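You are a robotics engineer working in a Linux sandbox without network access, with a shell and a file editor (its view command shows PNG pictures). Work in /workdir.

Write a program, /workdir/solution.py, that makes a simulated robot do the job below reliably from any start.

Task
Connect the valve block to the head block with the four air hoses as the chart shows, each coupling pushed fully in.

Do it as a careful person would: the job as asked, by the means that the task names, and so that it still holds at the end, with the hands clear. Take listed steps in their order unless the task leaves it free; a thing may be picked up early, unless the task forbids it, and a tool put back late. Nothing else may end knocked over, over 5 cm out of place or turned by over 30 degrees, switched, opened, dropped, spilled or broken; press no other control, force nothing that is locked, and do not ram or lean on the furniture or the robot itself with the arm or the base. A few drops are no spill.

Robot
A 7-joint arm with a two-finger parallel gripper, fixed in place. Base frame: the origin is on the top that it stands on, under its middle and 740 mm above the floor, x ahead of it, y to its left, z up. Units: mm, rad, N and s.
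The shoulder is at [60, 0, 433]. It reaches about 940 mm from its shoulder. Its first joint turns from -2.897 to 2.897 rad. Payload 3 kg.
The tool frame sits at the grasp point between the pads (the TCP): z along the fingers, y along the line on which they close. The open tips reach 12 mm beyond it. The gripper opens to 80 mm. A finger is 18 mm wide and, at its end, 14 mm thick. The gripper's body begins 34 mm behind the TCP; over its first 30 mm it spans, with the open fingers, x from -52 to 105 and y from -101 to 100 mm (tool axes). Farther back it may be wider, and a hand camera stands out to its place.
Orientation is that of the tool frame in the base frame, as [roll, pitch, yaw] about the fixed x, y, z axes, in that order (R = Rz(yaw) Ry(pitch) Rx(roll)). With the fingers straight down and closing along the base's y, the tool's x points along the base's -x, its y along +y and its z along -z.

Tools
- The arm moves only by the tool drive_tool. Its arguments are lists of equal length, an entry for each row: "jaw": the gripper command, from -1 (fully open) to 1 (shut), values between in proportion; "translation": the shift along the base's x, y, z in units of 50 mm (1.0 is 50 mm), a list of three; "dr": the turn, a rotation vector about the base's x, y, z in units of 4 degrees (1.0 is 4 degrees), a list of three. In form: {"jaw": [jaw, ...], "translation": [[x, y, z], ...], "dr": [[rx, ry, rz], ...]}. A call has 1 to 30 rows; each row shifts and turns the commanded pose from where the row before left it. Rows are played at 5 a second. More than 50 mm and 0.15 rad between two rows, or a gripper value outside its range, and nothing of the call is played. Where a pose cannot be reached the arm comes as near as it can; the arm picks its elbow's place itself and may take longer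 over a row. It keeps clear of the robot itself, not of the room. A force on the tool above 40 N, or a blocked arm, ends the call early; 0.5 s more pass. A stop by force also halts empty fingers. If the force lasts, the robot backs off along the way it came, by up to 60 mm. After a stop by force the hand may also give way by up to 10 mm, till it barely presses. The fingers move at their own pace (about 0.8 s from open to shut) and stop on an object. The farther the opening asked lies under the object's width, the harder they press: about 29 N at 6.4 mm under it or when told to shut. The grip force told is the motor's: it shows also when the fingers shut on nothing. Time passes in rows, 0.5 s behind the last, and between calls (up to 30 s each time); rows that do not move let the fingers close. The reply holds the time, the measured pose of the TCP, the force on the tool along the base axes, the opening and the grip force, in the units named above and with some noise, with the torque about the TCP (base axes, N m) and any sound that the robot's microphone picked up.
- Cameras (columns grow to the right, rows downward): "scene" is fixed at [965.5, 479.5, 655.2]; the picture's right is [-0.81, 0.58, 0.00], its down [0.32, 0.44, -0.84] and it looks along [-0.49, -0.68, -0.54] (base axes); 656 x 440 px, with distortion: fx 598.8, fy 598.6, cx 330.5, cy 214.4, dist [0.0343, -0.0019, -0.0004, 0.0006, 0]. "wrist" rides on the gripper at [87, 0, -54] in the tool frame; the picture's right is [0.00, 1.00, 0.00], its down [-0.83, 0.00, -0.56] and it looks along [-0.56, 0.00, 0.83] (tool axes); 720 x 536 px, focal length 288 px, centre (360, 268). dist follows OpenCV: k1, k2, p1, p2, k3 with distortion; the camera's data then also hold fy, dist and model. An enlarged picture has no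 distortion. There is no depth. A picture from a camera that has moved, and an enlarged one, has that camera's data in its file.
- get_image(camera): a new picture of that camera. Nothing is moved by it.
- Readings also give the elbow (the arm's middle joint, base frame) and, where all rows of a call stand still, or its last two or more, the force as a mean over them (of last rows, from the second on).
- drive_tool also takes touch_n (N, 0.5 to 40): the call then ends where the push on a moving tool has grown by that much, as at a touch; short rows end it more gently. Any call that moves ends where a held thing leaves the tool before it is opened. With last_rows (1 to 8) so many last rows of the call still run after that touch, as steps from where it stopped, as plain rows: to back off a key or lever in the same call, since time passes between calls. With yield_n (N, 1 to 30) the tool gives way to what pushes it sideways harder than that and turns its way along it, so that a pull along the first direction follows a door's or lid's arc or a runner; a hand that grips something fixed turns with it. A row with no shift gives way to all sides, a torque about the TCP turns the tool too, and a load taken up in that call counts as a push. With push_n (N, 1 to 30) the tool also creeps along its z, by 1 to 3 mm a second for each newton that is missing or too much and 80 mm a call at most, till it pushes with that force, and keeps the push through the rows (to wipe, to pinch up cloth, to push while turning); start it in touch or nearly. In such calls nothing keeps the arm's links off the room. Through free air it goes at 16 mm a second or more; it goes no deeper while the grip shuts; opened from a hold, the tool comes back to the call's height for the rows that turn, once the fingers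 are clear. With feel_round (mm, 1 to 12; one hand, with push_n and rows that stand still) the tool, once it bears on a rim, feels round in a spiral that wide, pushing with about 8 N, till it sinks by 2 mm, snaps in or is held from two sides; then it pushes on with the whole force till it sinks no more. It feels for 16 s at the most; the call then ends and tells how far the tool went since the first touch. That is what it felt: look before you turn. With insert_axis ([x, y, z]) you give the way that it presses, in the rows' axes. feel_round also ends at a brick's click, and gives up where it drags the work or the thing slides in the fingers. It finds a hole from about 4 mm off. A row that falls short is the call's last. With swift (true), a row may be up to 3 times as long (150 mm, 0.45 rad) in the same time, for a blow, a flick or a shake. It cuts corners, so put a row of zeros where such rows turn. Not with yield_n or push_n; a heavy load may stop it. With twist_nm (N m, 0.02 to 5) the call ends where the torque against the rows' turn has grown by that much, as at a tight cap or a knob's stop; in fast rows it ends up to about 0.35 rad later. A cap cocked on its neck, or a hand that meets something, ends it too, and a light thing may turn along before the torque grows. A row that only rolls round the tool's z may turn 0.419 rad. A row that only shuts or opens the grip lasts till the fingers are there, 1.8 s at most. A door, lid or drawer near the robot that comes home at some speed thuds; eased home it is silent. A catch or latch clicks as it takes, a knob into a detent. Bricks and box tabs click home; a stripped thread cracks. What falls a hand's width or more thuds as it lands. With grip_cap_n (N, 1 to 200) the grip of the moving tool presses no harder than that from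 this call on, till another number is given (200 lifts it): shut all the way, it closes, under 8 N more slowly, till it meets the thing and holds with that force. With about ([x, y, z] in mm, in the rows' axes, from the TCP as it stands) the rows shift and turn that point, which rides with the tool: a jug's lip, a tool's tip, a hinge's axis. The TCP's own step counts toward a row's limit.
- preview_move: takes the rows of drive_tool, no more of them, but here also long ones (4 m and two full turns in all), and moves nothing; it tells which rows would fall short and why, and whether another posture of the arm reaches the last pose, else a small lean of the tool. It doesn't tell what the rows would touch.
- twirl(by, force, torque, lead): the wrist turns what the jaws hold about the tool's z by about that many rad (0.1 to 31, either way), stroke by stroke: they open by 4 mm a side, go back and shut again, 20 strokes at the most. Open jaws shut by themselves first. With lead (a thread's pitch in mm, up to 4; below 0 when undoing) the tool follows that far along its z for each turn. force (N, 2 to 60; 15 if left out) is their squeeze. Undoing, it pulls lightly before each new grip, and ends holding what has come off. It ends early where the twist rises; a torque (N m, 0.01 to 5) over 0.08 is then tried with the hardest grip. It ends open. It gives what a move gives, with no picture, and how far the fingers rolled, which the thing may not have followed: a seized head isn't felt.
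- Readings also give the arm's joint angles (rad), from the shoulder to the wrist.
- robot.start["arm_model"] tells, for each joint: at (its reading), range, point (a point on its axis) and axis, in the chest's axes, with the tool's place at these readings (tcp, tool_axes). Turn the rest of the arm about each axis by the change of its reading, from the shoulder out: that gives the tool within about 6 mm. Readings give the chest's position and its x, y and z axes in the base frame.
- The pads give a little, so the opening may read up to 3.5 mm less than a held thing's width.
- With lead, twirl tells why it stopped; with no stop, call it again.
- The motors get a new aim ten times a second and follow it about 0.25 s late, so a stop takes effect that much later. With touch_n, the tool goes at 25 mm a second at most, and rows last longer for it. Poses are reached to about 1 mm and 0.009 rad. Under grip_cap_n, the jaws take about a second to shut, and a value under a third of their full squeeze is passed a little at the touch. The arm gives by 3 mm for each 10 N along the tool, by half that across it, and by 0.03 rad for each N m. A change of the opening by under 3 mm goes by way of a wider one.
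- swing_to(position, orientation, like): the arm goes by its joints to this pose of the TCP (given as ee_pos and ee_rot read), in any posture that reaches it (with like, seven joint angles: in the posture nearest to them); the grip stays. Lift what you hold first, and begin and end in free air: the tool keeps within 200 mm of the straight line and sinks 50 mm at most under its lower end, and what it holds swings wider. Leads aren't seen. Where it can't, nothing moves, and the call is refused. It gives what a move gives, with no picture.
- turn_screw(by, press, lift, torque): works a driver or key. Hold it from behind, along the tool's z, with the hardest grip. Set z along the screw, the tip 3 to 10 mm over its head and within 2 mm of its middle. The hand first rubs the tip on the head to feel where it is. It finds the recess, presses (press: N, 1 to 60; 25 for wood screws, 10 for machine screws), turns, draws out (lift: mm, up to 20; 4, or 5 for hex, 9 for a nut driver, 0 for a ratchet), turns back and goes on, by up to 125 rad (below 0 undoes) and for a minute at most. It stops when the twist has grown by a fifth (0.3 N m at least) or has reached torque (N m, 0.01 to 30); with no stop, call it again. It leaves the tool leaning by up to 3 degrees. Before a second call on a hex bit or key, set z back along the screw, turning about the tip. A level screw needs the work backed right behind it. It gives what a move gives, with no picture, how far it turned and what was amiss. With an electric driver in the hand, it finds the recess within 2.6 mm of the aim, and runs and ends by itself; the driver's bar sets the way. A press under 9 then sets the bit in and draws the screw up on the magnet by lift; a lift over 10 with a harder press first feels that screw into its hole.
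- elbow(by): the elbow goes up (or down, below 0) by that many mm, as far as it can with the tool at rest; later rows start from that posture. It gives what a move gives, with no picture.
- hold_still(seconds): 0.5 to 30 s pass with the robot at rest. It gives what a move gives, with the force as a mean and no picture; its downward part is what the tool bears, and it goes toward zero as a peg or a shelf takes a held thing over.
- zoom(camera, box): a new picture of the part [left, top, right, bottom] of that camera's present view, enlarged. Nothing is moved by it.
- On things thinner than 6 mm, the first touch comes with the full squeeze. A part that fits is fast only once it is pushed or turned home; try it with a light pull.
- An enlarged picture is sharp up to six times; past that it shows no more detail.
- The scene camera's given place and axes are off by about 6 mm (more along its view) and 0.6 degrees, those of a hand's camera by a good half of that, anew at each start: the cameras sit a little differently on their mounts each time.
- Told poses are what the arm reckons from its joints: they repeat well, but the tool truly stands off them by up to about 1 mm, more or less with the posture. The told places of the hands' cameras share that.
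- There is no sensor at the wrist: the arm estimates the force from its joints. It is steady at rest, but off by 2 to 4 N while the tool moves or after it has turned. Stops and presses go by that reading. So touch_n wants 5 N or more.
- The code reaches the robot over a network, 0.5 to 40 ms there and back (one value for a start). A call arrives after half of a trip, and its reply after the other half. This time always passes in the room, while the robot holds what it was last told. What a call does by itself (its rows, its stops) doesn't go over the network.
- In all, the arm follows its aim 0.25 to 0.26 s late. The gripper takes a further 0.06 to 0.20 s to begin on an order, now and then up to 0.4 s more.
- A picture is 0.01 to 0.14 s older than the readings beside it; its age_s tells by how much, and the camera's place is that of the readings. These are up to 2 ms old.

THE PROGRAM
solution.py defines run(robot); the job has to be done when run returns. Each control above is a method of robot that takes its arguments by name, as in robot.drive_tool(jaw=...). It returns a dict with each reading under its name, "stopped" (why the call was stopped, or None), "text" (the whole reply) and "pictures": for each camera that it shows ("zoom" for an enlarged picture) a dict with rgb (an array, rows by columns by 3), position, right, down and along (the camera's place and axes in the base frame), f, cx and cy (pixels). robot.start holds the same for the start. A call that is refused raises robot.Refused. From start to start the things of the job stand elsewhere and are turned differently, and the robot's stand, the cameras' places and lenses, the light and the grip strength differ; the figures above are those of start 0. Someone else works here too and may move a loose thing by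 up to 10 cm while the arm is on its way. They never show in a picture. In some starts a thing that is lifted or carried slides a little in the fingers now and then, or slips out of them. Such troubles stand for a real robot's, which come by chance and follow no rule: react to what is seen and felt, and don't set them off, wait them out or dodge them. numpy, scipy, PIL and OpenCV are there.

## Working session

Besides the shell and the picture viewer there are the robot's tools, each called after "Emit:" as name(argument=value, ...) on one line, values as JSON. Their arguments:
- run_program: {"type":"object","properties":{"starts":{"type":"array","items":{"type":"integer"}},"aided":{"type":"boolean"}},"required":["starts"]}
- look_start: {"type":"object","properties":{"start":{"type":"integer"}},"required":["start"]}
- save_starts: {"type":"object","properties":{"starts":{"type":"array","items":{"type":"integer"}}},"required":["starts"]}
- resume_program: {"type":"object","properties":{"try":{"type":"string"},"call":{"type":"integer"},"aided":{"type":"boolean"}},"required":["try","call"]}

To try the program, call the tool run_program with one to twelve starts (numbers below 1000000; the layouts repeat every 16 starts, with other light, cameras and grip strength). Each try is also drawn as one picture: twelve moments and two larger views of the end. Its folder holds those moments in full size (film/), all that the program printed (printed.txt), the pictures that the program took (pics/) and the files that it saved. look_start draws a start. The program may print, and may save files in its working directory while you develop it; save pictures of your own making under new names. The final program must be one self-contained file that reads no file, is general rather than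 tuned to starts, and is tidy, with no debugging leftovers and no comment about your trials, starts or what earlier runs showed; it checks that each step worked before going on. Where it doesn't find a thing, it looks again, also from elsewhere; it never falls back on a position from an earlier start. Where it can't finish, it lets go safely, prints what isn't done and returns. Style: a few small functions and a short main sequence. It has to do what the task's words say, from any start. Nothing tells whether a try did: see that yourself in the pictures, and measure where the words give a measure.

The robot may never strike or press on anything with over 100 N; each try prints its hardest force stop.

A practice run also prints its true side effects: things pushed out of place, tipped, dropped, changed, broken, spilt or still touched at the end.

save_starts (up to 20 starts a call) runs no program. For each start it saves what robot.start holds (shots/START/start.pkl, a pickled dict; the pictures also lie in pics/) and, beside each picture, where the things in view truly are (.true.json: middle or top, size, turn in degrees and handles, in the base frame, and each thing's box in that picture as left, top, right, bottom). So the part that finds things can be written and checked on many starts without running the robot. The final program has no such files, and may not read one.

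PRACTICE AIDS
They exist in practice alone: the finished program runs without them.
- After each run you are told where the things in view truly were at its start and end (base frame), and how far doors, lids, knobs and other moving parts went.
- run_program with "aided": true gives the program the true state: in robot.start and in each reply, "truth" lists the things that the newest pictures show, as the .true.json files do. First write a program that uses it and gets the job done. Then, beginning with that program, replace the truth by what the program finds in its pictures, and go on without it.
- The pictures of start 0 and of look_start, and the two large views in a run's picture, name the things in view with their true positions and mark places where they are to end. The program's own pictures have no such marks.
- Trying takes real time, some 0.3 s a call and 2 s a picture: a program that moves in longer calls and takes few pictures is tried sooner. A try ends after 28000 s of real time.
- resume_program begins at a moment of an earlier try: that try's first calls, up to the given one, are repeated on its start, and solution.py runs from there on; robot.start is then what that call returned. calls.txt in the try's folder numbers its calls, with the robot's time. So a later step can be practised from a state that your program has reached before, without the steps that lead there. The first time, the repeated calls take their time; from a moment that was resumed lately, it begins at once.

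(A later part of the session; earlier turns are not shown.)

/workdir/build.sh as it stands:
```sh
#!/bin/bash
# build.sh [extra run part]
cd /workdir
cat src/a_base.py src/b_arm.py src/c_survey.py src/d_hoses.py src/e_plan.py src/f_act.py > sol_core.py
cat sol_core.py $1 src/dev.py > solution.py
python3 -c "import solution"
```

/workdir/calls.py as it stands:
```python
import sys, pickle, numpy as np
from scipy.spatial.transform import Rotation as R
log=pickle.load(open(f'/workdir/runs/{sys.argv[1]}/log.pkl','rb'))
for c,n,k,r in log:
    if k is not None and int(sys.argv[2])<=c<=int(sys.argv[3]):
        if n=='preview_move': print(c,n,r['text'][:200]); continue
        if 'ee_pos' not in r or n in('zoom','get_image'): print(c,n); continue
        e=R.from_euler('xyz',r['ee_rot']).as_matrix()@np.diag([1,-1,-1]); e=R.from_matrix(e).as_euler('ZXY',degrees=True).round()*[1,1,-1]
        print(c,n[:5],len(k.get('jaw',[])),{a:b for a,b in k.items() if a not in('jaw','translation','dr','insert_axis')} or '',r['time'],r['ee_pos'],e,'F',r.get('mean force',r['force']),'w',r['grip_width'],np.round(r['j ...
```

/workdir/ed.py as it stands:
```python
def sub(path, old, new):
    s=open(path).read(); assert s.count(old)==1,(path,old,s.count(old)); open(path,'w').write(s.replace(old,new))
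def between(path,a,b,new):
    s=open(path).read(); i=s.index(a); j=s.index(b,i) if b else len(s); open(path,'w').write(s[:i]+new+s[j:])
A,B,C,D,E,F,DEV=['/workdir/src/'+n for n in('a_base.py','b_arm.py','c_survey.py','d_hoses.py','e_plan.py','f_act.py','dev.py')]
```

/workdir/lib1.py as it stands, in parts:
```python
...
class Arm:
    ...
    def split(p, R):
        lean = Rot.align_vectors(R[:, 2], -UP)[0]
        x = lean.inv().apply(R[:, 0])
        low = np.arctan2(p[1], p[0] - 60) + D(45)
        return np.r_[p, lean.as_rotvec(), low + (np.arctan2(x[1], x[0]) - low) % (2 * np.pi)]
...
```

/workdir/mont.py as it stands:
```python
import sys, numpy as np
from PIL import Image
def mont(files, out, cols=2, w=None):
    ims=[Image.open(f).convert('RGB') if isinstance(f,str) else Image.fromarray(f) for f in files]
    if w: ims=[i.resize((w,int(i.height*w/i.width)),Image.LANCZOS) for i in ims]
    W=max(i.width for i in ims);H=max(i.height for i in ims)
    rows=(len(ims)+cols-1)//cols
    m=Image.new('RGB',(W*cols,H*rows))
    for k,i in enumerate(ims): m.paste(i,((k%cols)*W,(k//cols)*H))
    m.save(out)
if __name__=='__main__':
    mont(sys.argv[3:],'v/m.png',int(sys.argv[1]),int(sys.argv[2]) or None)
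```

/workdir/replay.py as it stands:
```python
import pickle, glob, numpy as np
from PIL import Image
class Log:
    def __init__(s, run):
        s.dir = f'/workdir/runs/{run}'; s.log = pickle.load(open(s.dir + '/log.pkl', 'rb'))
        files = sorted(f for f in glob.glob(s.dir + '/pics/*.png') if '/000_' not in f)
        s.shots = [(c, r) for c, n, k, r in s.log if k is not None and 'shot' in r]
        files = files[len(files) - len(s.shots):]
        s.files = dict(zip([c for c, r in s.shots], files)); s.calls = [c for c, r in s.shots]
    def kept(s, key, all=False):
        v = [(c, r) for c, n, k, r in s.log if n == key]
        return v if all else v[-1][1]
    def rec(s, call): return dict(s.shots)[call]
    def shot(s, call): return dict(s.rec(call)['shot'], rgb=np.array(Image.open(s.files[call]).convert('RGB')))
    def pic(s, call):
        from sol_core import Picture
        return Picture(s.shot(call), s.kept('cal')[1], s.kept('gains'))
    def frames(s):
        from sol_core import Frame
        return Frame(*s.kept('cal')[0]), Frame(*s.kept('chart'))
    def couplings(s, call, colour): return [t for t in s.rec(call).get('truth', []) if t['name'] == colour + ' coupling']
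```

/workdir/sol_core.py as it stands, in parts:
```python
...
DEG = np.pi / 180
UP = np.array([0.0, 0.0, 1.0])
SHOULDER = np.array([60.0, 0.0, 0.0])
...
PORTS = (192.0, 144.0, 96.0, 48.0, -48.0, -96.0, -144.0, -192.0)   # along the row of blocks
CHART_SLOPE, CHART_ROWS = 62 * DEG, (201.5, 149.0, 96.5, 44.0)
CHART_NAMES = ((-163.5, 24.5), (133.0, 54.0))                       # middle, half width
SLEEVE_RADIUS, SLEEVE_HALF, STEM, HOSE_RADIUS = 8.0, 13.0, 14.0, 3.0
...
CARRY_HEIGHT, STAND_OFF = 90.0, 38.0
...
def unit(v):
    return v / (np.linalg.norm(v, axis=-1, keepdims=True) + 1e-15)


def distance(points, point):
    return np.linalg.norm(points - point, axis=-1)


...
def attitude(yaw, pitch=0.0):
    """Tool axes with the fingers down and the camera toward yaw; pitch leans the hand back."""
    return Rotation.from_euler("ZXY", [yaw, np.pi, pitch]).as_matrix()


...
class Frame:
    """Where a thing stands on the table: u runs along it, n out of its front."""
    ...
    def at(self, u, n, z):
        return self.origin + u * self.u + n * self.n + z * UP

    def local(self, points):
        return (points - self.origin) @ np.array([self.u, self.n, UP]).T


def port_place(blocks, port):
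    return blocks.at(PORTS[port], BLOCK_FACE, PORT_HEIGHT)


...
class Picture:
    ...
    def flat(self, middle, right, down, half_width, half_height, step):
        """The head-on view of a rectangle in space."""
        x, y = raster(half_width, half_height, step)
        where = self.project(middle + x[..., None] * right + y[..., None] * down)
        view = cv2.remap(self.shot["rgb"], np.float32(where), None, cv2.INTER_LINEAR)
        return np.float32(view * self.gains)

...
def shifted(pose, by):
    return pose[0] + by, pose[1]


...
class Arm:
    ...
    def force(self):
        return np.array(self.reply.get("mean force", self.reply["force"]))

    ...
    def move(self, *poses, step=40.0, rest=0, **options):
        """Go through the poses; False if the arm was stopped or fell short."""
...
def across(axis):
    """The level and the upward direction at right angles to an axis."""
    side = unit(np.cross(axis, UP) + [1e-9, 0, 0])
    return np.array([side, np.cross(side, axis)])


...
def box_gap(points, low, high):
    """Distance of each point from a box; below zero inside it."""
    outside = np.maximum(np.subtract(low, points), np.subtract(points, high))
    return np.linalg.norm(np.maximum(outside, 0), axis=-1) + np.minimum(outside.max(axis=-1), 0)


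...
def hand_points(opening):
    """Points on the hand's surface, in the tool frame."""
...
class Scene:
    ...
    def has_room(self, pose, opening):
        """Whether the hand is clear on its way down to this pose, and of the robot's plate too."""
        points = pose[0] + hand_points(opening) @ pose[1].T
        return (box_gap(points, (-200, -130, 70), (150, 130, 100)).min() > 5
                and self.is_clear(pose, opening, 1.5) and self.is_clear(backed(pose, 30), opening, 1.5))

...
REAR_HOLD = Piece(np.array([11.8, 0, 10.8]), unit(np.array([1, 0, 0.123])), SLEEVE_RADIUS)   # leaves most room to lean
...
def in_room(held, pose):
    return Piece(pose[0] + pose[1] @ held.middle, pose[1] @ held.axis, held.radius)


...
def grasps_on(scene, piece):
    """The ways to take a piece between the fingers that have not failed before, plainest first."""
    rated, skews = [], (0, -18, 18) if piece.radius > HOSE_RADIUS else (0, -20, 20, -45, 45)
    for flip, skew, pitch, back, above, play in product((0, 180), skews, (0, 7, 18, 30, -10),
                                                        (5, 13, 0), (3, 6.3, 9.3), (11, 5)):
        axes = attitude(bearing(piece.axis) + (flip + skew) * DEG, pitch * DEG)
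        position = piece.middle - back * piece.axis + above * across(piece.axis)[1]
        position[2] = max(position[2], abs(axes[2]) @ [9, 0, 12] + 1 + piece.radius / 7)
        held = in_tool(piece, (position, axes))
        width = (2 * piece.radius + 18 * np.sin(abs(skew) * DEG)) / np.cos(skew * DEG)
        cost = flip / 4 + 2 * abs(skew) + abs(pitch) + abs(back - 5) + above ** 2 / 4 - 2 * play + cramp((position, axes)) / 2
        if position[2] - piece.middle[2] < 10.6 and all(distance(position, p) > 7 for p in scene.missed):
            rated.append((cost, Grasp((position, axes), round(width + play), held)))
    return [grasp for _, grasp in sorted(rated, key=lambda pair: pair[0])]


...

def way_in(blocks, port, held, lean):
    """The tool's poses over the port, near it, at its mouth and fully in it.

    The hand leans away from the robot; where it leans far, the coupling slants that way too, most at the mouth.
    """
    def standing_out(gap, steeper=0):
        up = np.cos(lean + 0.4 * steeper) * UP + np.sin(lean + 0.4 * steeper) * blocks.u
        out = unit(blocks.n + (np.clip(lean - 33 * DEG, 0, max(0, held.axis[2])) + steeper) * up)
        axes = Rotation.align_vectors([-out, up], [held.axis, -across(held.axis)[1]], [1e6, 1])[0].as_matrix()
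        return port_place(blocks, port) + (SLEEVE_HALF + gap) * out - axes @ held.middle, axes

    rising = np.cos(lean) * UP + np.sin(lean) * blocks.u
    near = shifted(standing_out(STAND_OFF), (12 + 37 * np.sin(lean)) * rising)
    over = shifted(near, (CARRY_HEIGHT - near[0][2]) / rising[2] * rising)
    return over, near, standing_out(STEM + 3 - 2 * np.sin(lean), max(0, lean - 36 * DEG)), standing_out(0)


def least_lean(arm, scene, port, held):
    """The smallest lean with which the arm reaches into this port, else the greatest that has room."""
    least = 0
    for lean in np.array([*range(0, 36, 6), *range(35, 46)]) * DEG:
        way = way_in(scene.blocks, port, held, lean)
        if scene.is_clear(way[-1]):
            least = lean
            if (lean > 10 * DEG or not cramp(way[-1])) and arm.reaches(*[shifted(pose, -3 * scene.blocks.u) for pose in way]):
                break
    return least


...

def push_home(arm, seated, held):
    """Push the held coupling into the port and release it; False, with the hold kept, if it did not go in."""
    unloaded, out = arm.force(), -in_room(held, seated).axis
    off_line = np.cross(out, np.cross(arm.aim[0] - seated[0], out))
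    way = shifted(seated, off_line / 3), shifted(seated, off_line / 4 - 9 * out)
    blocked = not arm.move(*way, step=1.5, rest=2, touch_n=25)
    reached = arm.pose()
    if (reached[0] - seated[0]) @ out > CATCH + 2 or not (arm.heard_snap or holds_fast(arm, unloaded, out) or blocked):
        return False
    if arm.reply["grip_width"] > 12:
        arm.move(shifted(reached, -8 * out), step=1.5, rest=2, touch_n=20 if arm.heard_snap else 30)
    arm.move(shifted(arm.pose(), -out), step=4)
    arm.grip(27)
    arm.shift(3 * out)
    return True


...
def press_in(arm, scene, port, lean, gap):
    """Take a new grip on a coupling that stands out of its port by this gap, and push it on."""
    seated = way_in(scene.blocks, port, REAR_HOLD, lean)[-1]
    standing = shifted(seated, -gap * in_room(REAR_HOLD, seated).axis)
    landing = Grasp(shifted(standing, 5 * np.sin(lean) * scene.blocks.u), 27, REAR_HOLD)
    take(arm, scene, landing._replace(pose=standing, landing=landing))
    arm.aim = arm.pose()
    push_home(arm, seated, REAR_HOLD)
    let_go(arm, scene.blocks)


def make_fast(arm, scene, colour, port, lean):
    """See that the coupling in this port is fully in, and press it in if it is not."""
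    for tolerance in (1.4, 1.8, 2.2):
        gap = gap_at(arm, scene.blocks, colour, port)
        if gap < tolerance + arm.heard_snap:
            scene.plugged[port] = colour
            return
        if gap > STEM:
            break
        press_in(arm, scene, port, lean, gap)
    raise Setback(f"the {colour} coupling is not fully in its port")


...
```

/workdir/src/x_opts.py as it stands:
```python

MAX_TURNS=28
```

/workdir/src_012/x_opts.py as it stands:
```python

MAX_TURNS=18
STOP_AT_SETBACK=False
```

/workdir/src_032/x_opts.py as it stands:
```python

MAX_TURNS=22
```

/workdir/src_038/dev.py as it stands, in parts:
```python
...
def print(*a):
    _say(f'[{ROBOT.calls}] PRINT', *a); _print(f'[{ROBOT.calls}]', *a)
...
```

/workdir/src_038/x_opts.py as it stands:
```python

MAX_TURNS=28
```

```bash
cd /workdir && cat dv.sh; ./dv.sh 039_start189 100 300 170; python3 calls.py 039_start189 176 192 j | grep -v preview | cut -c1-200; python3 calls.py 039_start189 648 657 j | cut -c1-200
```

```text
#!/bin/bash
# dv.sh run from to
awk -v a=$2 -v b=$3 '{match($0,/\[[0-9]+/); n=substr($0,RSTART+1,RLENGTH-1)+0; if(n>=a&&n<=b) print}' /workdir/runs/$1/dev.txt | sed 's/  */ /g; s/ drive_tool\]/]/; s/grasp_for_port/grasp/; s/look_closely/close/; s/measure_hold/hold/; s/look_over/over/; s/\[ /[/g' | cut -c1-${4:-190}
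[109] over: r -157,-60,8 h171 p0, 381,-73,9 h3 p-0 | y 327,-50,9 h0 p4, -137,91,9 h156 p-0 | g 137,-131,8 h354 p0, -291,-87,8 h174 p0 | b 209,-178,9 h357 p0, -259,-163,9 
[110] grasp: yellow 7 [11.1 10.7] 7.0 open 34
[115] close: -136,90,11 h156 p-14 err [0.1 0.3 0. ] 10 tilt 76
[115] grasp: yellow 7 none
[116] clearing_move: [-91. 69. 23.] lift 50 to [30. 88. 23.]
[136] over: r 392,-73,10 h12 p4, -144,-62,9 h171 p4 | y 364,-62,8 h6 p0, -51,128,10 h132 p-8 | g 136,-131,8 h354 p0, -291,-86,8 h174 p0 | b 209,-178,8 h357 p0, -259,-163,
[136] grasp: yellow 7 none
[137] clearing_move: [-19. 91. 24.] lift 50 to [28. 86. 24.]
[158] over: r 394,-85,9 h6 p4, -142,-62,10 h174 p0 | y 437,-69,9 h354 p4, -8,118,9 h147 p-4 | g 136,-130,10 h354 p0, -292,-87,8 h174 p0 | b 208,-177,10 h357 p0, -259,-162
[159] grasp: yellow 7 [12.3 10.2] 4.0 open 27
[163] close: -8,117,11 h147 p-13 err [0.1 0.3 -0.1] 15 tilt 77
[163] grasp: yellow 7 none
[164] clearing_move: [33. 89. 22.] lift 50 to [69. 87. 22.]
[185] over: r 395,-92,9 h3 p4, -142,-63,9 h174 p0 | y 448,-80,9 h0 p4, 25,133,10 h141 p-8 | g 136,-131,9 h354 p0, -289,-87,9 h174 p4 | b 209,-178,9 h0 p4, -260,-163,8 h17
[187] grasp: yellow 2 [4.4 6.8] 3.0 open 27
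 [189] stopped in row 14: the force on the tool passed its limit at 40 N (the readings are from after the stop)
[189] PRINT Trying again: stopped in row 14: the force on the tool passed its limit at 40 N (the readings are from after the stop); the commanded pose is now the measured
[202] over: r 394,-93,10 h3 p4, -144,-63,8 h174 p0 | y 446,-80,10 h0 p8, 24,133,9 h141 p-4 | g 136,-131,9 h354 p0, -292,-87,9 h174 p4 | b -259,-162,9 h177 p0, 208,-178,9 
[204] grasp: yellow 2 [4.7 6. ] -1.0 open 27
 [206] stopped in row 14: the force on the tool passed its limit at 40 N (the readings are from after the stop)
[206] PRINT Trying again: stopped in row 14: the force on the tool passed its limit at 40 N (the readings are from after the stop); the commanded pose is now the measured
[219] over: r -144,-63,8 h174 p0, 394,-92,10 h3 p4 | y 449,-81,8 h357 p0, 24,134,9 h141 p-4 | g 136,-131,9 h354 p0, -291,-87,8 h174 p0 | b -259,-163,9 h177 p0, 209,-178,9
[221] grasp: yellow 2 [4.1 7.7] 7.0 open 27
 [223] stopped in row 13: the force on the tool passed its limit at 40 N (the readings are from after the stop)
[223] PRINT Trying again: stopped in row 13: the force on the tool passed its limit at 40 N (the readings are from after the stop); the commanded pose is now the measured
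[236] over: r 395,-92,9 h3 p4, -143,-62,9 h171 p4 | y 448,-81,9 h357 p4, 24,133,9 h141 p-4 | g 136,-131,9 h354 p0, -290,-87,8 h174 p0 | b 208,-179,8 h357 p0, -259,-163,8 
[238] grasp: yellow 2 [4.4 6.8] 3.0 open 27
 [240] stopped in row 13: the force on the tool passed its limit at 40 N (the readings are from after the stop)
[240] PRINT Trying again: stopped in row 13: the force on the tool passed its limit at 40 N (the readings are from after the stop); the commanded pose is now the measured
[254] over: r 393,-91,11 h3 p4, -142,-62,10 h171 p4 | y 446,-80,9 h0 p4, 24,134,10 h138 p-8 | g 136,-131,8 h354 p0, -289,-87,8 h174 p0 | b 209,-178,9 h357 p0, -259,-163,9
[254] grasp: red 6 none
[255] clearing_move: [-93. -68. 13.] lift 50 to [-50. -80. 13.]
[278] over: r -100,-78,8 h177 p0, 441,-97,8 h0 p0 | y 448,-79,9 h3 p4, 25,133,9 h141 p-4 | g 136,-132,8 h354 p0, -291,-87,8 h174 p0 | b 210,-179,8 h357 p0, -260,-163,9 h1
[279] grasp: red 6 [4.1 7.5] 7.0 open 27
[284] close: -99,-78,8 h177 p0 err [-0.7 0.2 0.4] 0 tilt 90
[285] grasp: red 6 [4.1 7.3] 6.7 open 27
[291] least_lean: 6 18
[294] hold: [3.9 9.1] -18.5 truth [4.7 0.5 9.2] tilt 114
[294] least_lean: 6 6
 [295] REACH: row 5 (row 5: the arm would meet the robot's body; short by 6.0 mm and 0.105 rad)
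 [298] REACH: row 7 (row 7: joint 5, 6 at its end (1 is at the shoulder); short by 15.0 mm and 0.017 rad)
[298] PRINT Trying again: a pose is out of reach
176 drive 4  260.1 [448.3, 0.4, 168.6] [180.   0.  -0.] F [0.7, -0.2, 0.1] w 79.9 [ 0.31  0.17 -0.26  2.74  0.2   0.23 -0.14]
177 drive 14  263.4 [525.8, 7.9, 329.3] [-90.  -0.  25.] F [1.6, 0.5, -2.0] w 79.9 [ 0.45 -0.05 -0.3   2.42 -0.57  0.93 -1.05]
178 get_image
179 drive 5  264.9 [368.7, -14.2, 328.5] [-90.  -0.  25.] F [0.6, 0.0, -2.6] w 79.9 [ 0.45 -0.58 -0.32  2.88 -0.71  1.03 -0.94]
180 get_image
181 drive 4  266.3 [395.3, -112.0, 329.1] [-90.  -0.  25.] F [0.1, 1.8, -3.2] w 79.9 [ 0.3  -0.51 -0.49  2.82 -0.88  0.92 -1.12]
182 get_image
183 drive 5  267.8 [485.6, -112.2, 329.1] [-90.   0.  48.] F [0.0, 0.1, -1.7] w 79.9 [ 0.33 -0.1  -0.32  2.54 -1.07  1.06 -0.82]
184 get_image
185 drive 7  271.6 [509.9, -86.8, 169.2] [-90.   0.  -0.] F [1.1, -1.5, -3.5] w 79.9 [-0.06  0.29 -0.11  2.53  0.11  0.33 -1.84]
189 drive 16  275.7 [751.2, -156.3, 138.1] [-16.   2.   7.] F [1.1, -1.7, -4.6] w 27.5 [-0.34  0.85  0.12  1.62 -0.12  0.56 -3.03]
190 drive 1  276.4 [750.8, -156.2, 138.6] [-16.   2.   6.] F [0.24, -0.68, -4.56] w 27.5 [-0.34  0.85  0.12  1.61 -0.12  0.57 -3.03]
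191 drive 1 {'touch_n': 15} 277.1 [750.7, -156.2, 138.4] [-16.   2.   6.] F [-0.13, 0.43, 0.11] w 27.5 [-0.34  0.85  0.12  1.61 -0.12  0.58 -3.03]
192 drive 1  278.5 [750.7, -156.2, 138.3] [-16.   2.   6.] F [0.27, 0.71, 0.15] w 79.9 [-0.34  0.85  0.12  1.61 -0.12  0.57 -3.03]
648 get_image
649 drive 5  1009.4 [508.1, -81.3, 329.0] [-90.   0.  48.] F [0.4, -0.8, -4.6] w 79.9 [ 0.38 -0.03 -0.29  2.46 -1.    1.09 -0.81]
650 get_image
651 drive 7  1013.3 [509.9, -87.0, 169.7] [-90.  -0.  -0.] F [0.4, -2.3, -1.9] w 79.9 [-0.07  0.29 -0.1   2.53  0.09  0.33 -1.82]
652 preview_move would fall short: row 4, 5 (row 4: the arm is stretched; short by 46.0 mm and 0.0 rad; no clear posture reaches the last pose from here)
653 preview_move every row is in reach
654 preview_move every row is in reach
655 drive 11  1016.4 [774.7, -156.2, 137.5] [-41.   1.   6.] F [-5.4, -0.8, -3.3] w 26.5 [-0.24  0.92  0.04  1.48 -0.11  0.65 -2.56]
656 drive 1  1017.1 [774.7, -156.2, 137.5] [-42.   1.   6.] F [-3.6, -0.6, -3.8] w 26.5 [-0.24  0.92  0.03  1.47 -0.11  0.65 -2.55]
657 drive 1 {'touch_n': 15} 1017.8 [774.7, -156.2, 137.5] [-42.   1.   6.] F [-3.6, 1.16, 1.02] w 26.5 [-0.24  0.92  0.03  1.47 -0.11  0.65 -2.55]
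```

View /workdir/runs/039_start189/film.png

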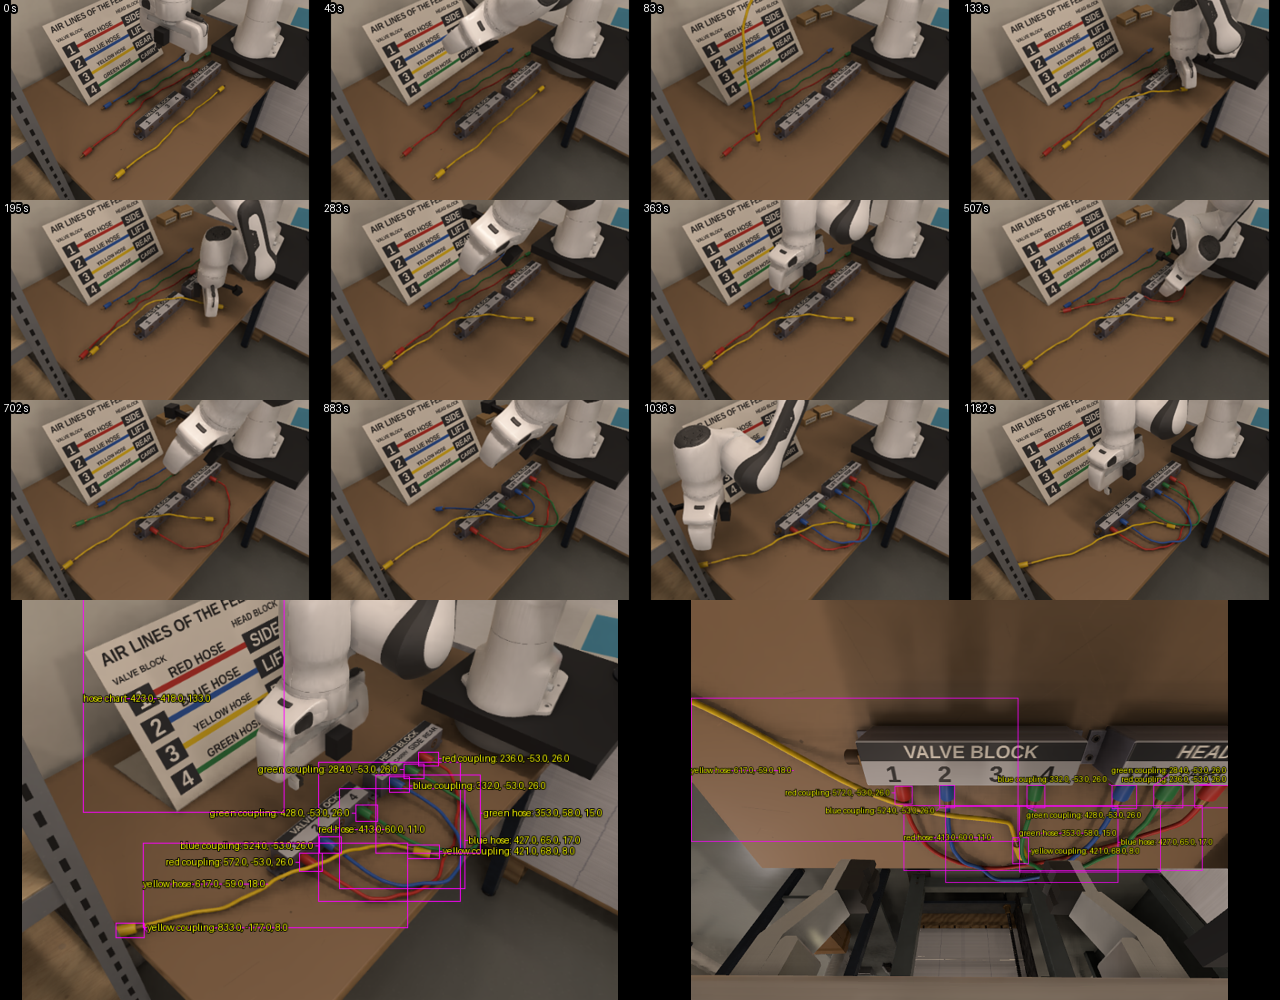

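```bash
cd /workdir && cat raw.py; python3 raw.py 2 700 039_start189 178 184; ls runs/039_start189/film
```

```text
import sys,cv2,numpy as np
from replay import Log
from mont import mont
L=Log(sys.argv[3]); w=int(sys.argv[2]); ims=[]
for a in sys.argv[4:]:
    if 'start' in a: L=Log(a); continue
    k=min(L.calls,key=lambda c:abs(c-int(a))); im=L.pic(k).shot['rgb']
    im=cv2.resize(np.uint8((im*min(2,90/np.median(im))).clip(0,255)),(w,w*im.shape[0]//im.shape[1]),interpolation=cv2.INTER_AREA)
    cv2.putText(im,str(k),(4,14),0,.5,(255,255,255),1); ims.append(im)
mont(ims,'v/m.png',int(sys.argv[1]))
00_0s.png
01_43s.png
02_83s.png
03_133s.png
04_195s.png
05_283s.png
06_363s.png
07_507s.png
08_702s.png
09_883s.png
10_1036s.png
11_1182s.png
```

```bash
cd /workdir && cat > t_r14.py <<'EOF'
from sol_core import *
b=Frame(380,-86,0)
def so(held,lean,gap,steeper,k):
    up = np.cos(lean + k * steeper) * UP + np.sin(lean + k * steeper) * b.u
    out = unit(b.n + (np.clip(lean - 33 * DEG, 0, max(0, held.axis[2])) + steeper) * up)
    axes = Rotation.align_vectors([-out, up], [held.axis, -across(held.axis)[1]], [1e6, 1])[0].as_matrix()
    return port_place(b, 7) + (SLEEVE_HALF + gap) * out - axes @ held.middle, axes
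def rad(p):
    pts=p[0]+hand_points(26)@p[1].T
    hi=pts[pts[:,2]>100]
    return pts[:,2].min().round(1), np.hypot(*(hi-SHOULDER)[:,:2].T).min().round(1)
def pose(x, y, z, lean, pitch=0):
    return np.array([x, y, z], float), Rotation.from_rotvec([0, lean * DEG, 0]).as_matrix() @ attitude(-90 * DEG, pitch * DEG)
print([rad(pose(*a)) for a in [(200,-22,34,41,0),(203,-22,42,41,0),(196,-40,34,41,0),(199,-40,42,41,0),(195,-22,34,45,0),(190,-40,34,45,0),(199,-22,34,41,-7),(193,-40,34,41,-7),(202,-22,34,41,7),(198,-40,34,41,7)]])
h=REAR_HOLD
print('seat',so(h,41*DEG,0,0,0)[0].round(1),rad(so(h,41*DEG,0,0,0)))
for st in (0,3,5,7,9):
    for k in (0,0.1,0.2,0.4):
        p=so(h,41*DEG,15.7,st*DEG,k); z=p[0][2]
        need=200+(z-34)*3/8-st/7-1.2*st*k
        print(st,k,p[0].round(1),rad(p),'short %.1f'%(need-p[0][0]))
EOF
python3 t_r14.py; for s in 109 141 157 173 189 125; do grep -E "least_lean: 7|measure_hold|snap|gap_at: y7|limit" runs/039_start$s/dev.txt | head -9 | cut -c1-100; echo; done
```

```text
[(np.float64(-0.7), np.float64(93.0)), (np.float64(7.3), np.float64(96.0)), (np.float64(-0.7), np.float64(91.1)), (np.float64(7.3), np.float64(94.0)), (np.float64(-7.0), np.float64(94.1)), (np.float64(-7.0), np.float64(91.7)), (np.float64(-2.5), np.float64(93.5)), (np.float64(-2.5), np.float64(91.0)), (np.float64(-2.5), np.float64(93.3)), (np.float64(-2.5), np.float64(90.2))]
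seat [196.1 -39.3  35.3] (np.float64(0.6), np.float64(91.0))
0 0 [197.4 -23.7  36.8] (np.float64(2.1), np.float64(90.4)) short 3.7
0 0.1 [197.4 -23.7  36.8] (np.float64(2.1), np.float64(90.4)) short 3.7
0 0.2 [197.4 -23.7  36.8] (np.float64(2.1), np.float64(90.4)) short 3.7
0 0.4 [197.4 -23.7  36.8] (np.float64(2.1), np.float64(90.4)) short 3.7
3 0 [198.7 -24.5  38.3] (np.float64(2.9), np.float64(92.5)) short 2.5
3 0.1 [198.8 -24.5  38.3] (np.float64(2.4), np.float64(93.0)) short 2.0
3 0.2 [198.8 -24.5  38.2] (np.float64(1.8), np.float64(93.5)) short 1.6
3 0.4 [199.  -24.5  38.1] (np.float64(0.8), np.float64(94.6)) short 0.7
5 0 [199.6 -25.1  39.3] (np.float64(3.4), np.float64(93.9)) short 1.7
5 0.1 [199.7 -25.1  39.2] (np.float64(2.5), np.float64(94.8)) short 1.0
5 0.2 [199.8 -25.1  39.1] (np.float64(1.6), np.float64(95.6)) short 0.2
5 0.4 [200.  -25.1  38.9] (np.float64(-0.2), np.float64(97.4)) short -1.3
7 0 [200.4 -25.7  40.3] (np.float64(3.8), np.float64(95.2)) short 0.9
7 0.1 [200.6 -25.7  40.1] (np.float64(2.6), np.float64(96.5)) short -0.1
7 0.2 [200.8 -25.7  40. ] (np.float64(1.3), np.float64(97.7)) short -1.2
7 0.4 [201.1 -25.7  39.7] (np.float64(-1.2), np.float64(100.2)) short -3.3
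9 0 [201.2 -26.3  41.2] (np.float64(4.2), np.float64(96.6)) short 0.2
9 0.1 [201.5 -26.3  41. ] (np.float64(2.6), np.float64(98.2)) short -1.2
9 0.2 [201.7 -26.3  40.8] (np.float64(1.0), np.float64(99.8)) short -2.6
9 0.4 [202.2 -26.3  40.4] (np.float64(-2.2), np.float64(103.0)) short -5.4
[38] least_lean: 7 41
[74] least_lean: 7 41
[78] measure_hold: [13.5 12.2] 8.0 truth [14.8 -0.  12.9] tilt 84
[90] least_lean: 7 42
   [91 drive_tool] stopped in row 5: the force on the tool passed its limit at 40 N (the readings ar
[97] PRINT Trying again: stopped in row 5: the force on the tool passed its limit at 40 N (the readi
[136] least_lean: 7 41
[140] measure_hold: [13.9 10.4] 8.0 truth [14.9 -0.3 11.2] tilt 84
[151] least_lean: 7 41

[38] least_lean: 7 41
[74] least_lean: 7 41
[78] measure_hold: [14.2 11.5] 7.3 truth [16.6  0.6 11. ] tilt 88
[89] least_lean: 7 41
   [93 drive_tool] heard: snap; stopped in row 18: the force on the tool passed its limit at 40 N (t
[102] gap_at: y7 1.0
[133] measure_hold: [4.7 5.6] -0.7 truth [ 7.1 -0.5  5.4] tilt 90
   [136 drive_tool] heard: snap
[197] measure_hold: [3.  7.6] 7.5 truth [ 5.1 -0.2  7.4] tilt 90

[38] least_lean: 7 41
[72] least_lean: 7 41
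[76] measure_hold: [14.6 11.4] 7.5 truth [16.   0.5 11.8] tilt 87
[87] least_lean: 7 41
   [91 drive_tool] stopped in row 4: the force on the tool passed its limit at 40 N (the readings ar
   [92 drive_tool] stopped in row 4: the force on the tool passed its limit at 40 N (the readings ar
[98] PRINT Trying again: stopped in row 4: the force on the tool passed its limit at 40 N (the readi
[138] least_lean: 7 41
[142] measure_hold: [15.2 12.1] 11.7 truth [16.7 -0.6 12.5] tilt 82

[38] least_lean: 7 41
[72] least_lean: 7 41
[76] measure_hold: [13.7 11.8] 7.2 truth [14.   0.3 12.1] tilt 87
[87] least_lean: 7 41
   [94 drive_tool] heard: snap; stopped in row 7: the force on the tool passed its limit at 40 N (th
[102] gap_at: y7 1.75 FAILED
[133] measure_hold: [4.7 6.3] -0.4 truth [ 4.9 -1.2  5.8] tilt 91
   [137 drive_tool] heard: snap
[198] measure_hold: [4.6 7.5] 7.5 truth [5.  0.2 7.5] tilt 91

[38] least_lean: 7 41
[71] least_lean: 7 41
[75] measure_hold: [12.9 11.1] 6.0 truth [14.9  0.3 11.3] tilt 85
[86] least_lean: 7 41
   [88 drive_tool] stopped in row 1: the force on the tool passed its limit at 40 N (the readings ar
[94] PRINT Trying again: stopped in row 1: the force on the tool passed its limit at 40 N (the readi
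   [189 drive_tool] stopped in row 14: the force on the tool passed its limit at 40 N (the readings 
[189] PRINT Trying again: stopped in row 14: the force on the tool passed its limit at 40 N (the rea
   [206 drive_tool] stopped in row 14: the force on the tool passed its limit at 40 N (the readings 

[38] least_lean: 7 41
[74] least_lean: 7 41
[78] measure_hold: [13.1 13.3] 6.8 truth [15.5  0.6 13.1] tilt 87
[90] least_lean: 7 42
   [91 drive_tool] stopped in row 5: the force on the tool passed its limit at 40 N (the readings ar
[97] PRINT Trying again: stopped in row 5: the force on the tool passed its limit at 40 N (the readi
   [202 drive_tool] stopped in row 13: the force on the tool passed its limit at 40 N (the readings 
[202] PRINT Trying again: stopped in row 13: the force on the tool passed its limit at 40 N (the rea
   [219 drive_tool] stopped in row 13: the force on the tool passed its limit at 40 N (the readings 
```

```bash
cd /workdir && cat top.py replay.py; ls runs | grep -E "^03[3-7]" | tr '\n' ' '
```

```text
import sys
from sol_core import *
from replay import Log
from mont import mont
ims=[]
for a in sys.argv[3:]:
    if 'start' in a: L=Log(a); b=L.frames()[0]; sc=[c for c,_ in L.kept('scene',True)]; name=a[9:]; continue
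    for c in (sc if a=='all' else [min(sc,key=lambda c:abs(c-int(a)))]):
        k=[x for x in L.calls if x<=c][-4]; w=int(sys.argv[2])
        im=L.pic(k).flat(b.at(40,-30,20),-b.u,b.n,370,250,740/w); im=np.uint8((im*(75/np.median(im))).clip(0,255)).copy()
        cv2.putText(im,f'{name}:{c}',(4,14),0,.5,(255,255,255),1); ims.append(im)
mont(ims,'v/m.png',int(sys.argv[1]))
import pickle, glob, numpy as np
from PIL import Image
class Log:
    def __init__(s, run):
        s.dir = f'/workdir/runs/{run}'; s.log = pickle.load(open(s.dir + '/log.pkl', 'rb'))
        files = sorted(f for f in glob.glob(s.dir + '/pics/*.png') if '/000_' not in f)
        s.shots = [(c, r) for c, n, k, r in s.log if k is not None and 'shot' in r]
        files = files[len(files) - len(s.shots):]
        s.files = dict(zip([c for c, r in s.shots], files)); s.calls = [c for c, r in s.shots]
    def kept(s, key, all=False):
        v = [(c, r) for c, n, k, r in s.log if n == key]
        return v if all else v[-1][1]
    def rec(s, call): return dict(s.shots)[call]
    def shot(s, call): return dict(s.rec(call)['shot'], rgb=np.array(Image.open(s.files[call]).convert('RGB')))
    def pic(s, call):
        from sol_core import Picture
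        return Picture(s.shot(call), s.kept('cal')[1], s.kept('gains'))
    def frames(s):
        from sol_core import Frame
        return Frame(*s.kept('cal')[0]), Frame(*s.kept('chart'))
    def couplings(s, call, colour): return [t for t in s.rec(call).get('truth', []) if t['name'] == colour + ' coupling']
033_start48 033_start49 033_start50 033_start51 033_start52 033_start53 033_start55 033_start56 033_start57 033_start59 033_start61 033_start62 034_start54 034_start56 034_start58 034_start60 034_start63 034_start67 034_start68 034_start72 034_start74 034_start77 034_start78 034_start79 035_start54 035_start56 035_start70 035_start88 035_start91 035_start93 036_start109 036_start125 036_start80 036_start83 036_start85 036_start86 036_start89 036_start93 036_start94 036_start95 037_start109 037_start125 037_start141 037_start93 037_start96 037_start99 
```

```bash
cd /workdir && cat > t_end.py <<'EOF'
import os,re
from sol_core import *
from replay import Log
from mont import mont
runs={}
for r in sorted(os.listdir('runs')):
    if re.match('03[3-7]',r): runs[int(r.split('start')[1])%16]=r
ims=[]
for l in sorted(runs):
    L=Log(runs[l]); b=L.frames()[0]; sc=[c for c,_ in L.kept('scene',True)]
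    k=[x for x in L.calls if x<=sc[0]][-4]; p=L.pic(k)
    im=p.flat(b.at(480,-40,0),-b.u,b.n,200,250,1.6); im=np.uint8((im*(80/np.median(im))).clip(0,255)).copy()
    for u in (450,500,550): x=int((480+200-u)/1.6); im[::4,x]=(255,255,0)
    cv2.putText(im,f'{l} o{b.origin[0]:.0f},{b.origin[1]:.0f} a{b.angle/DEG:.0f}',(4,14),0,.45,(255,255,255),1); ims.append(im)
mont(ims,'v/m.png',6)
EOF
python3 t_end.py
```

```text
(no output)
```

View /workdir/v/m.png

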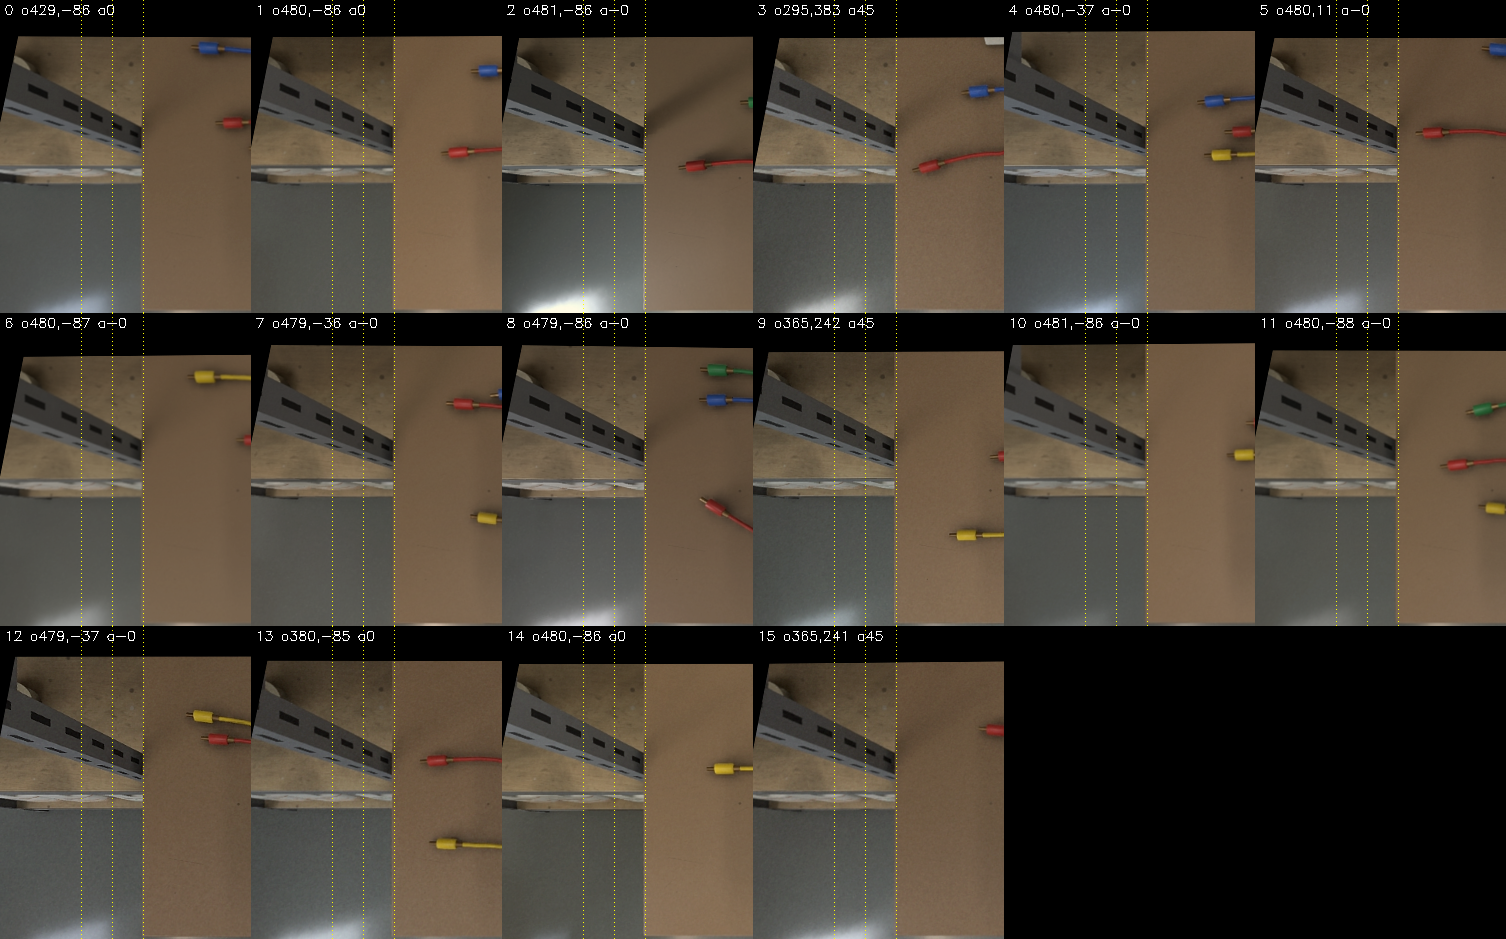

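```bash
cd /workdir && cat > t_end2.py <<'EOF'
import os,re,sys
from sol_core import *
from replay import Log
res={}
for r in sorted(os.listdir('runs')):
    if re.match(sys.argv[1],r):
        L=Log(r)
        try: b=L.frames()[0]
        except Exception: continue
        P=np.array([b.local(np.array(t['centre'])) for c in L.calls for t in L.rec(c).get('truth',[]) if 'coupling' in t['name']])
        hu=max(b.local(np.array(k['ee_pos'])+hand_points(26)[::7]@Rotation.from_euler('xyz',k['ee_rot']).as_matrix().T)[:,0].max() for c,n,a,k in L.log if a is not None and 'ee_pos' in k)
        res.setdefault(int(r.split('start')[1])%16,[]).append(f'{P[:,0].max():.0f}/n{P[:,1].max():.0f}/z{P[:,2].min():.0f}/h{hu:.0f}')
for l in sorted(res): print(l,*res[l])
EOF
python3 t_end2.py '03[3-7]'
```

```text
0 344/n74/z8/h333 344/n74/z8/h333 345/n73/z8/h335
1 346/n74/z8/h328
2 367/n74/z8/h330
3 395/n95/z8/h352 421/n114/z8/h347 424/n100/z8/h346 418/n99/z8/h346
4 341/n73/z8/h317 349/n74/z8/h333
5 391/n162/z8/h341 392/n164/z8/h343
6 351/n73/z8/h328 354/n73/z8/h339 371/n74/z8/h345 364/n73/z8/h342
7 344/n98/z8/h388
8 399/n93/z8/h384 411/n92/z8/h387 402/n92/z8/h384 411/n92/z8/h383
9 408/n130/z8/h382 412/n133/z8/h366
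10 295/n73/z8/h329 294/n73/z8/h328
11 353/n93/z8/h350 352/n94/z8/h346
12 355/n73/z8/h297
13 437/n111/z8/h324 436/n113/z8/h323 444/n116/z8/h315 445/n112/z8/h322 437/n112/z8/h321 485/n151/z-3/h328 459/n158/z8/h326 437/n110/z8/h325 437/n111/z8/h323 444/n110/z8/h322
14 334/n73/z8/h350 353/n73/z8/h326 355/n73/z8/h324
15 360/n74/z8/h448 436/n133/z8/h402 441/n74/z8/h325
```

```bash
cd /workdir && python3 - <<'EOF'
from ed import *
between(E,'def way_in(','def least_lean(','''def way_in(blocks, port, held, lean):
    """The tool's poses over the port, near it, at its mouth and fully in it.

    The hand leans away from the robot; where it leans far, the coupling slants that way too, most at the mouth.
    """
    def standing_out(gap, slant):
        out = unit(blocks.n + slant * up)
        axes = Rotation.align_vectors([-out, up], [held.axis, -across(held.axis)[1]], [1e6, 1])[0].as_matrix()
        return port_place(blocks, port) + (SLEEVE_HALF + gap) * out - axes @ held.middle, axes

    up, slant = np.cos(lean) * UP + np.sin(lean) * blocks.u, np.clip(lean - 33 * DEG, 0, max(0, held.axis[2]))
    near = shifted(standing_out(STAND_OFF, slant), (12 + 37 * np.sin(lean)) * up)
    over = shifted(near, (CARRY_HEIGHT - near[0][2]) / up[2] * up)
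    mouth = standing_out(STEM + 3 - 2 * np.sin(lean), slant + max(0, lean - 36 * DEG))
    return over, near, mouth, standing_out(0, slant)


''')
sub(F,'''def push_home(arm, seated, held):''','''def push_home(arm, seated, out):''')
sub(F,'''    unloaded, out = arm.force(), -in_room(held, seated).axis
    off_line = np.cross(out, np.cross(arm.aim[0] - seated[0], out))
    way = shifted(seated, off_line / 3), shifted(seated, off_line / 4 - 9 * out)
    blocked = not arm.move(*way, step=1.5, rest=2, touch_n=25)''','''    unloaded, off_line = arm.force(), np.cross(out, np.cross(arm.aim[0] - seated[0], out))
    aim = shifted(seated, off_line / 4)
    blocked = not arm.move(aim, shifted(aim, -9 * out), step=1.5, rest=2, touch_n=25)''')
sub(F,'push_home(arm, seated, held):','push_home(arm, seated, scene.blocks.n):')
sub(F,'push_home(arm, seated, REAR_HOLD)','push_home(arm, seated, scene.blocks.n)')
sub(F,'''    for tolerance in (1.4, 1.8, 2.2):''','''    for tolerance in (1.2, 1.4, 1.8 + arm.heard_snap / 2, 2.2 + arm.heard_snap):''')
sub(F,'''gap < tolerance + arm.heard_snap:''','''gap < tolerance:''')
sub(E,'''        """Whether the hand is clear on its way down to this pose, and of the robot's plate too."""
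        points = pose[0] + hand_points(opening) @ pose[1].T
        return (box_gap(points, (-200, -130, 70), (150, 130, 100)).min() > 5
''','''        """Whether the hand is clear on its way down to this pose, off the robot's plate and over the table."""
        points = pose[0] + hand_points(opening) @ pose[1].T
        farthest = self.blocks.local(np.r_[points, points - 110 * pose[1][:, 2]])[:, 0].max()
        return (box_gap(points, (-200, -130, 70), (150, 130, 100)).min() > 5 and farthest < TABLE_END + 30
''')
sub(A,'''CHART_SLOPE, CHART_ROWS''','''TABLE_END = 450.0                                                   # likewise; a rack stands beyond it
CHART_SLOPE, CHART_ROWS''')
sub(E,'''        if position[2] - piece.middle[2] < 10.6 and all(distance(position, p) > 7 for p in scene.missed):''',
'''        if (position - piece.middle) @ up < 10.6 and all(distance(position, p) > 7 for p in scene.missed):''')
sub(E,'''        position = piece.middle - back * piece.axis + above * across(piece.axis)[1]''','''        position = piece.middle - back * piece.axis + above * up''')
sub(E,'''    rated, skews = [], (0, -18, 18) if piece.radius > HOSE_RADIUS else (0, -20, 20, -45, 45)
''','''    rated, up = [], across(piece.axis)[1]
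    skews = (0, -18, 18) if piece.radius > HOSE_RADIUS else (0, -20, 20, -45, 45)
''')
EOF
./build.sh src/x_opts.py; grep -h gap_at runs/03[79]*/dev.txt | awk '{print $4}' | sort -n | uniq -c | tr '\n' ';'
```

```text
      3 -0.5;     12 -0.25;     19 0.0;     13 0.25;     16 0.5;     11 0.75;      7 1.0;      7 1.25;      4 1.5;      1 1.75;      1 2.75;      1 4.25;      1 5.5;      1 7.75;      1 8.5;
```

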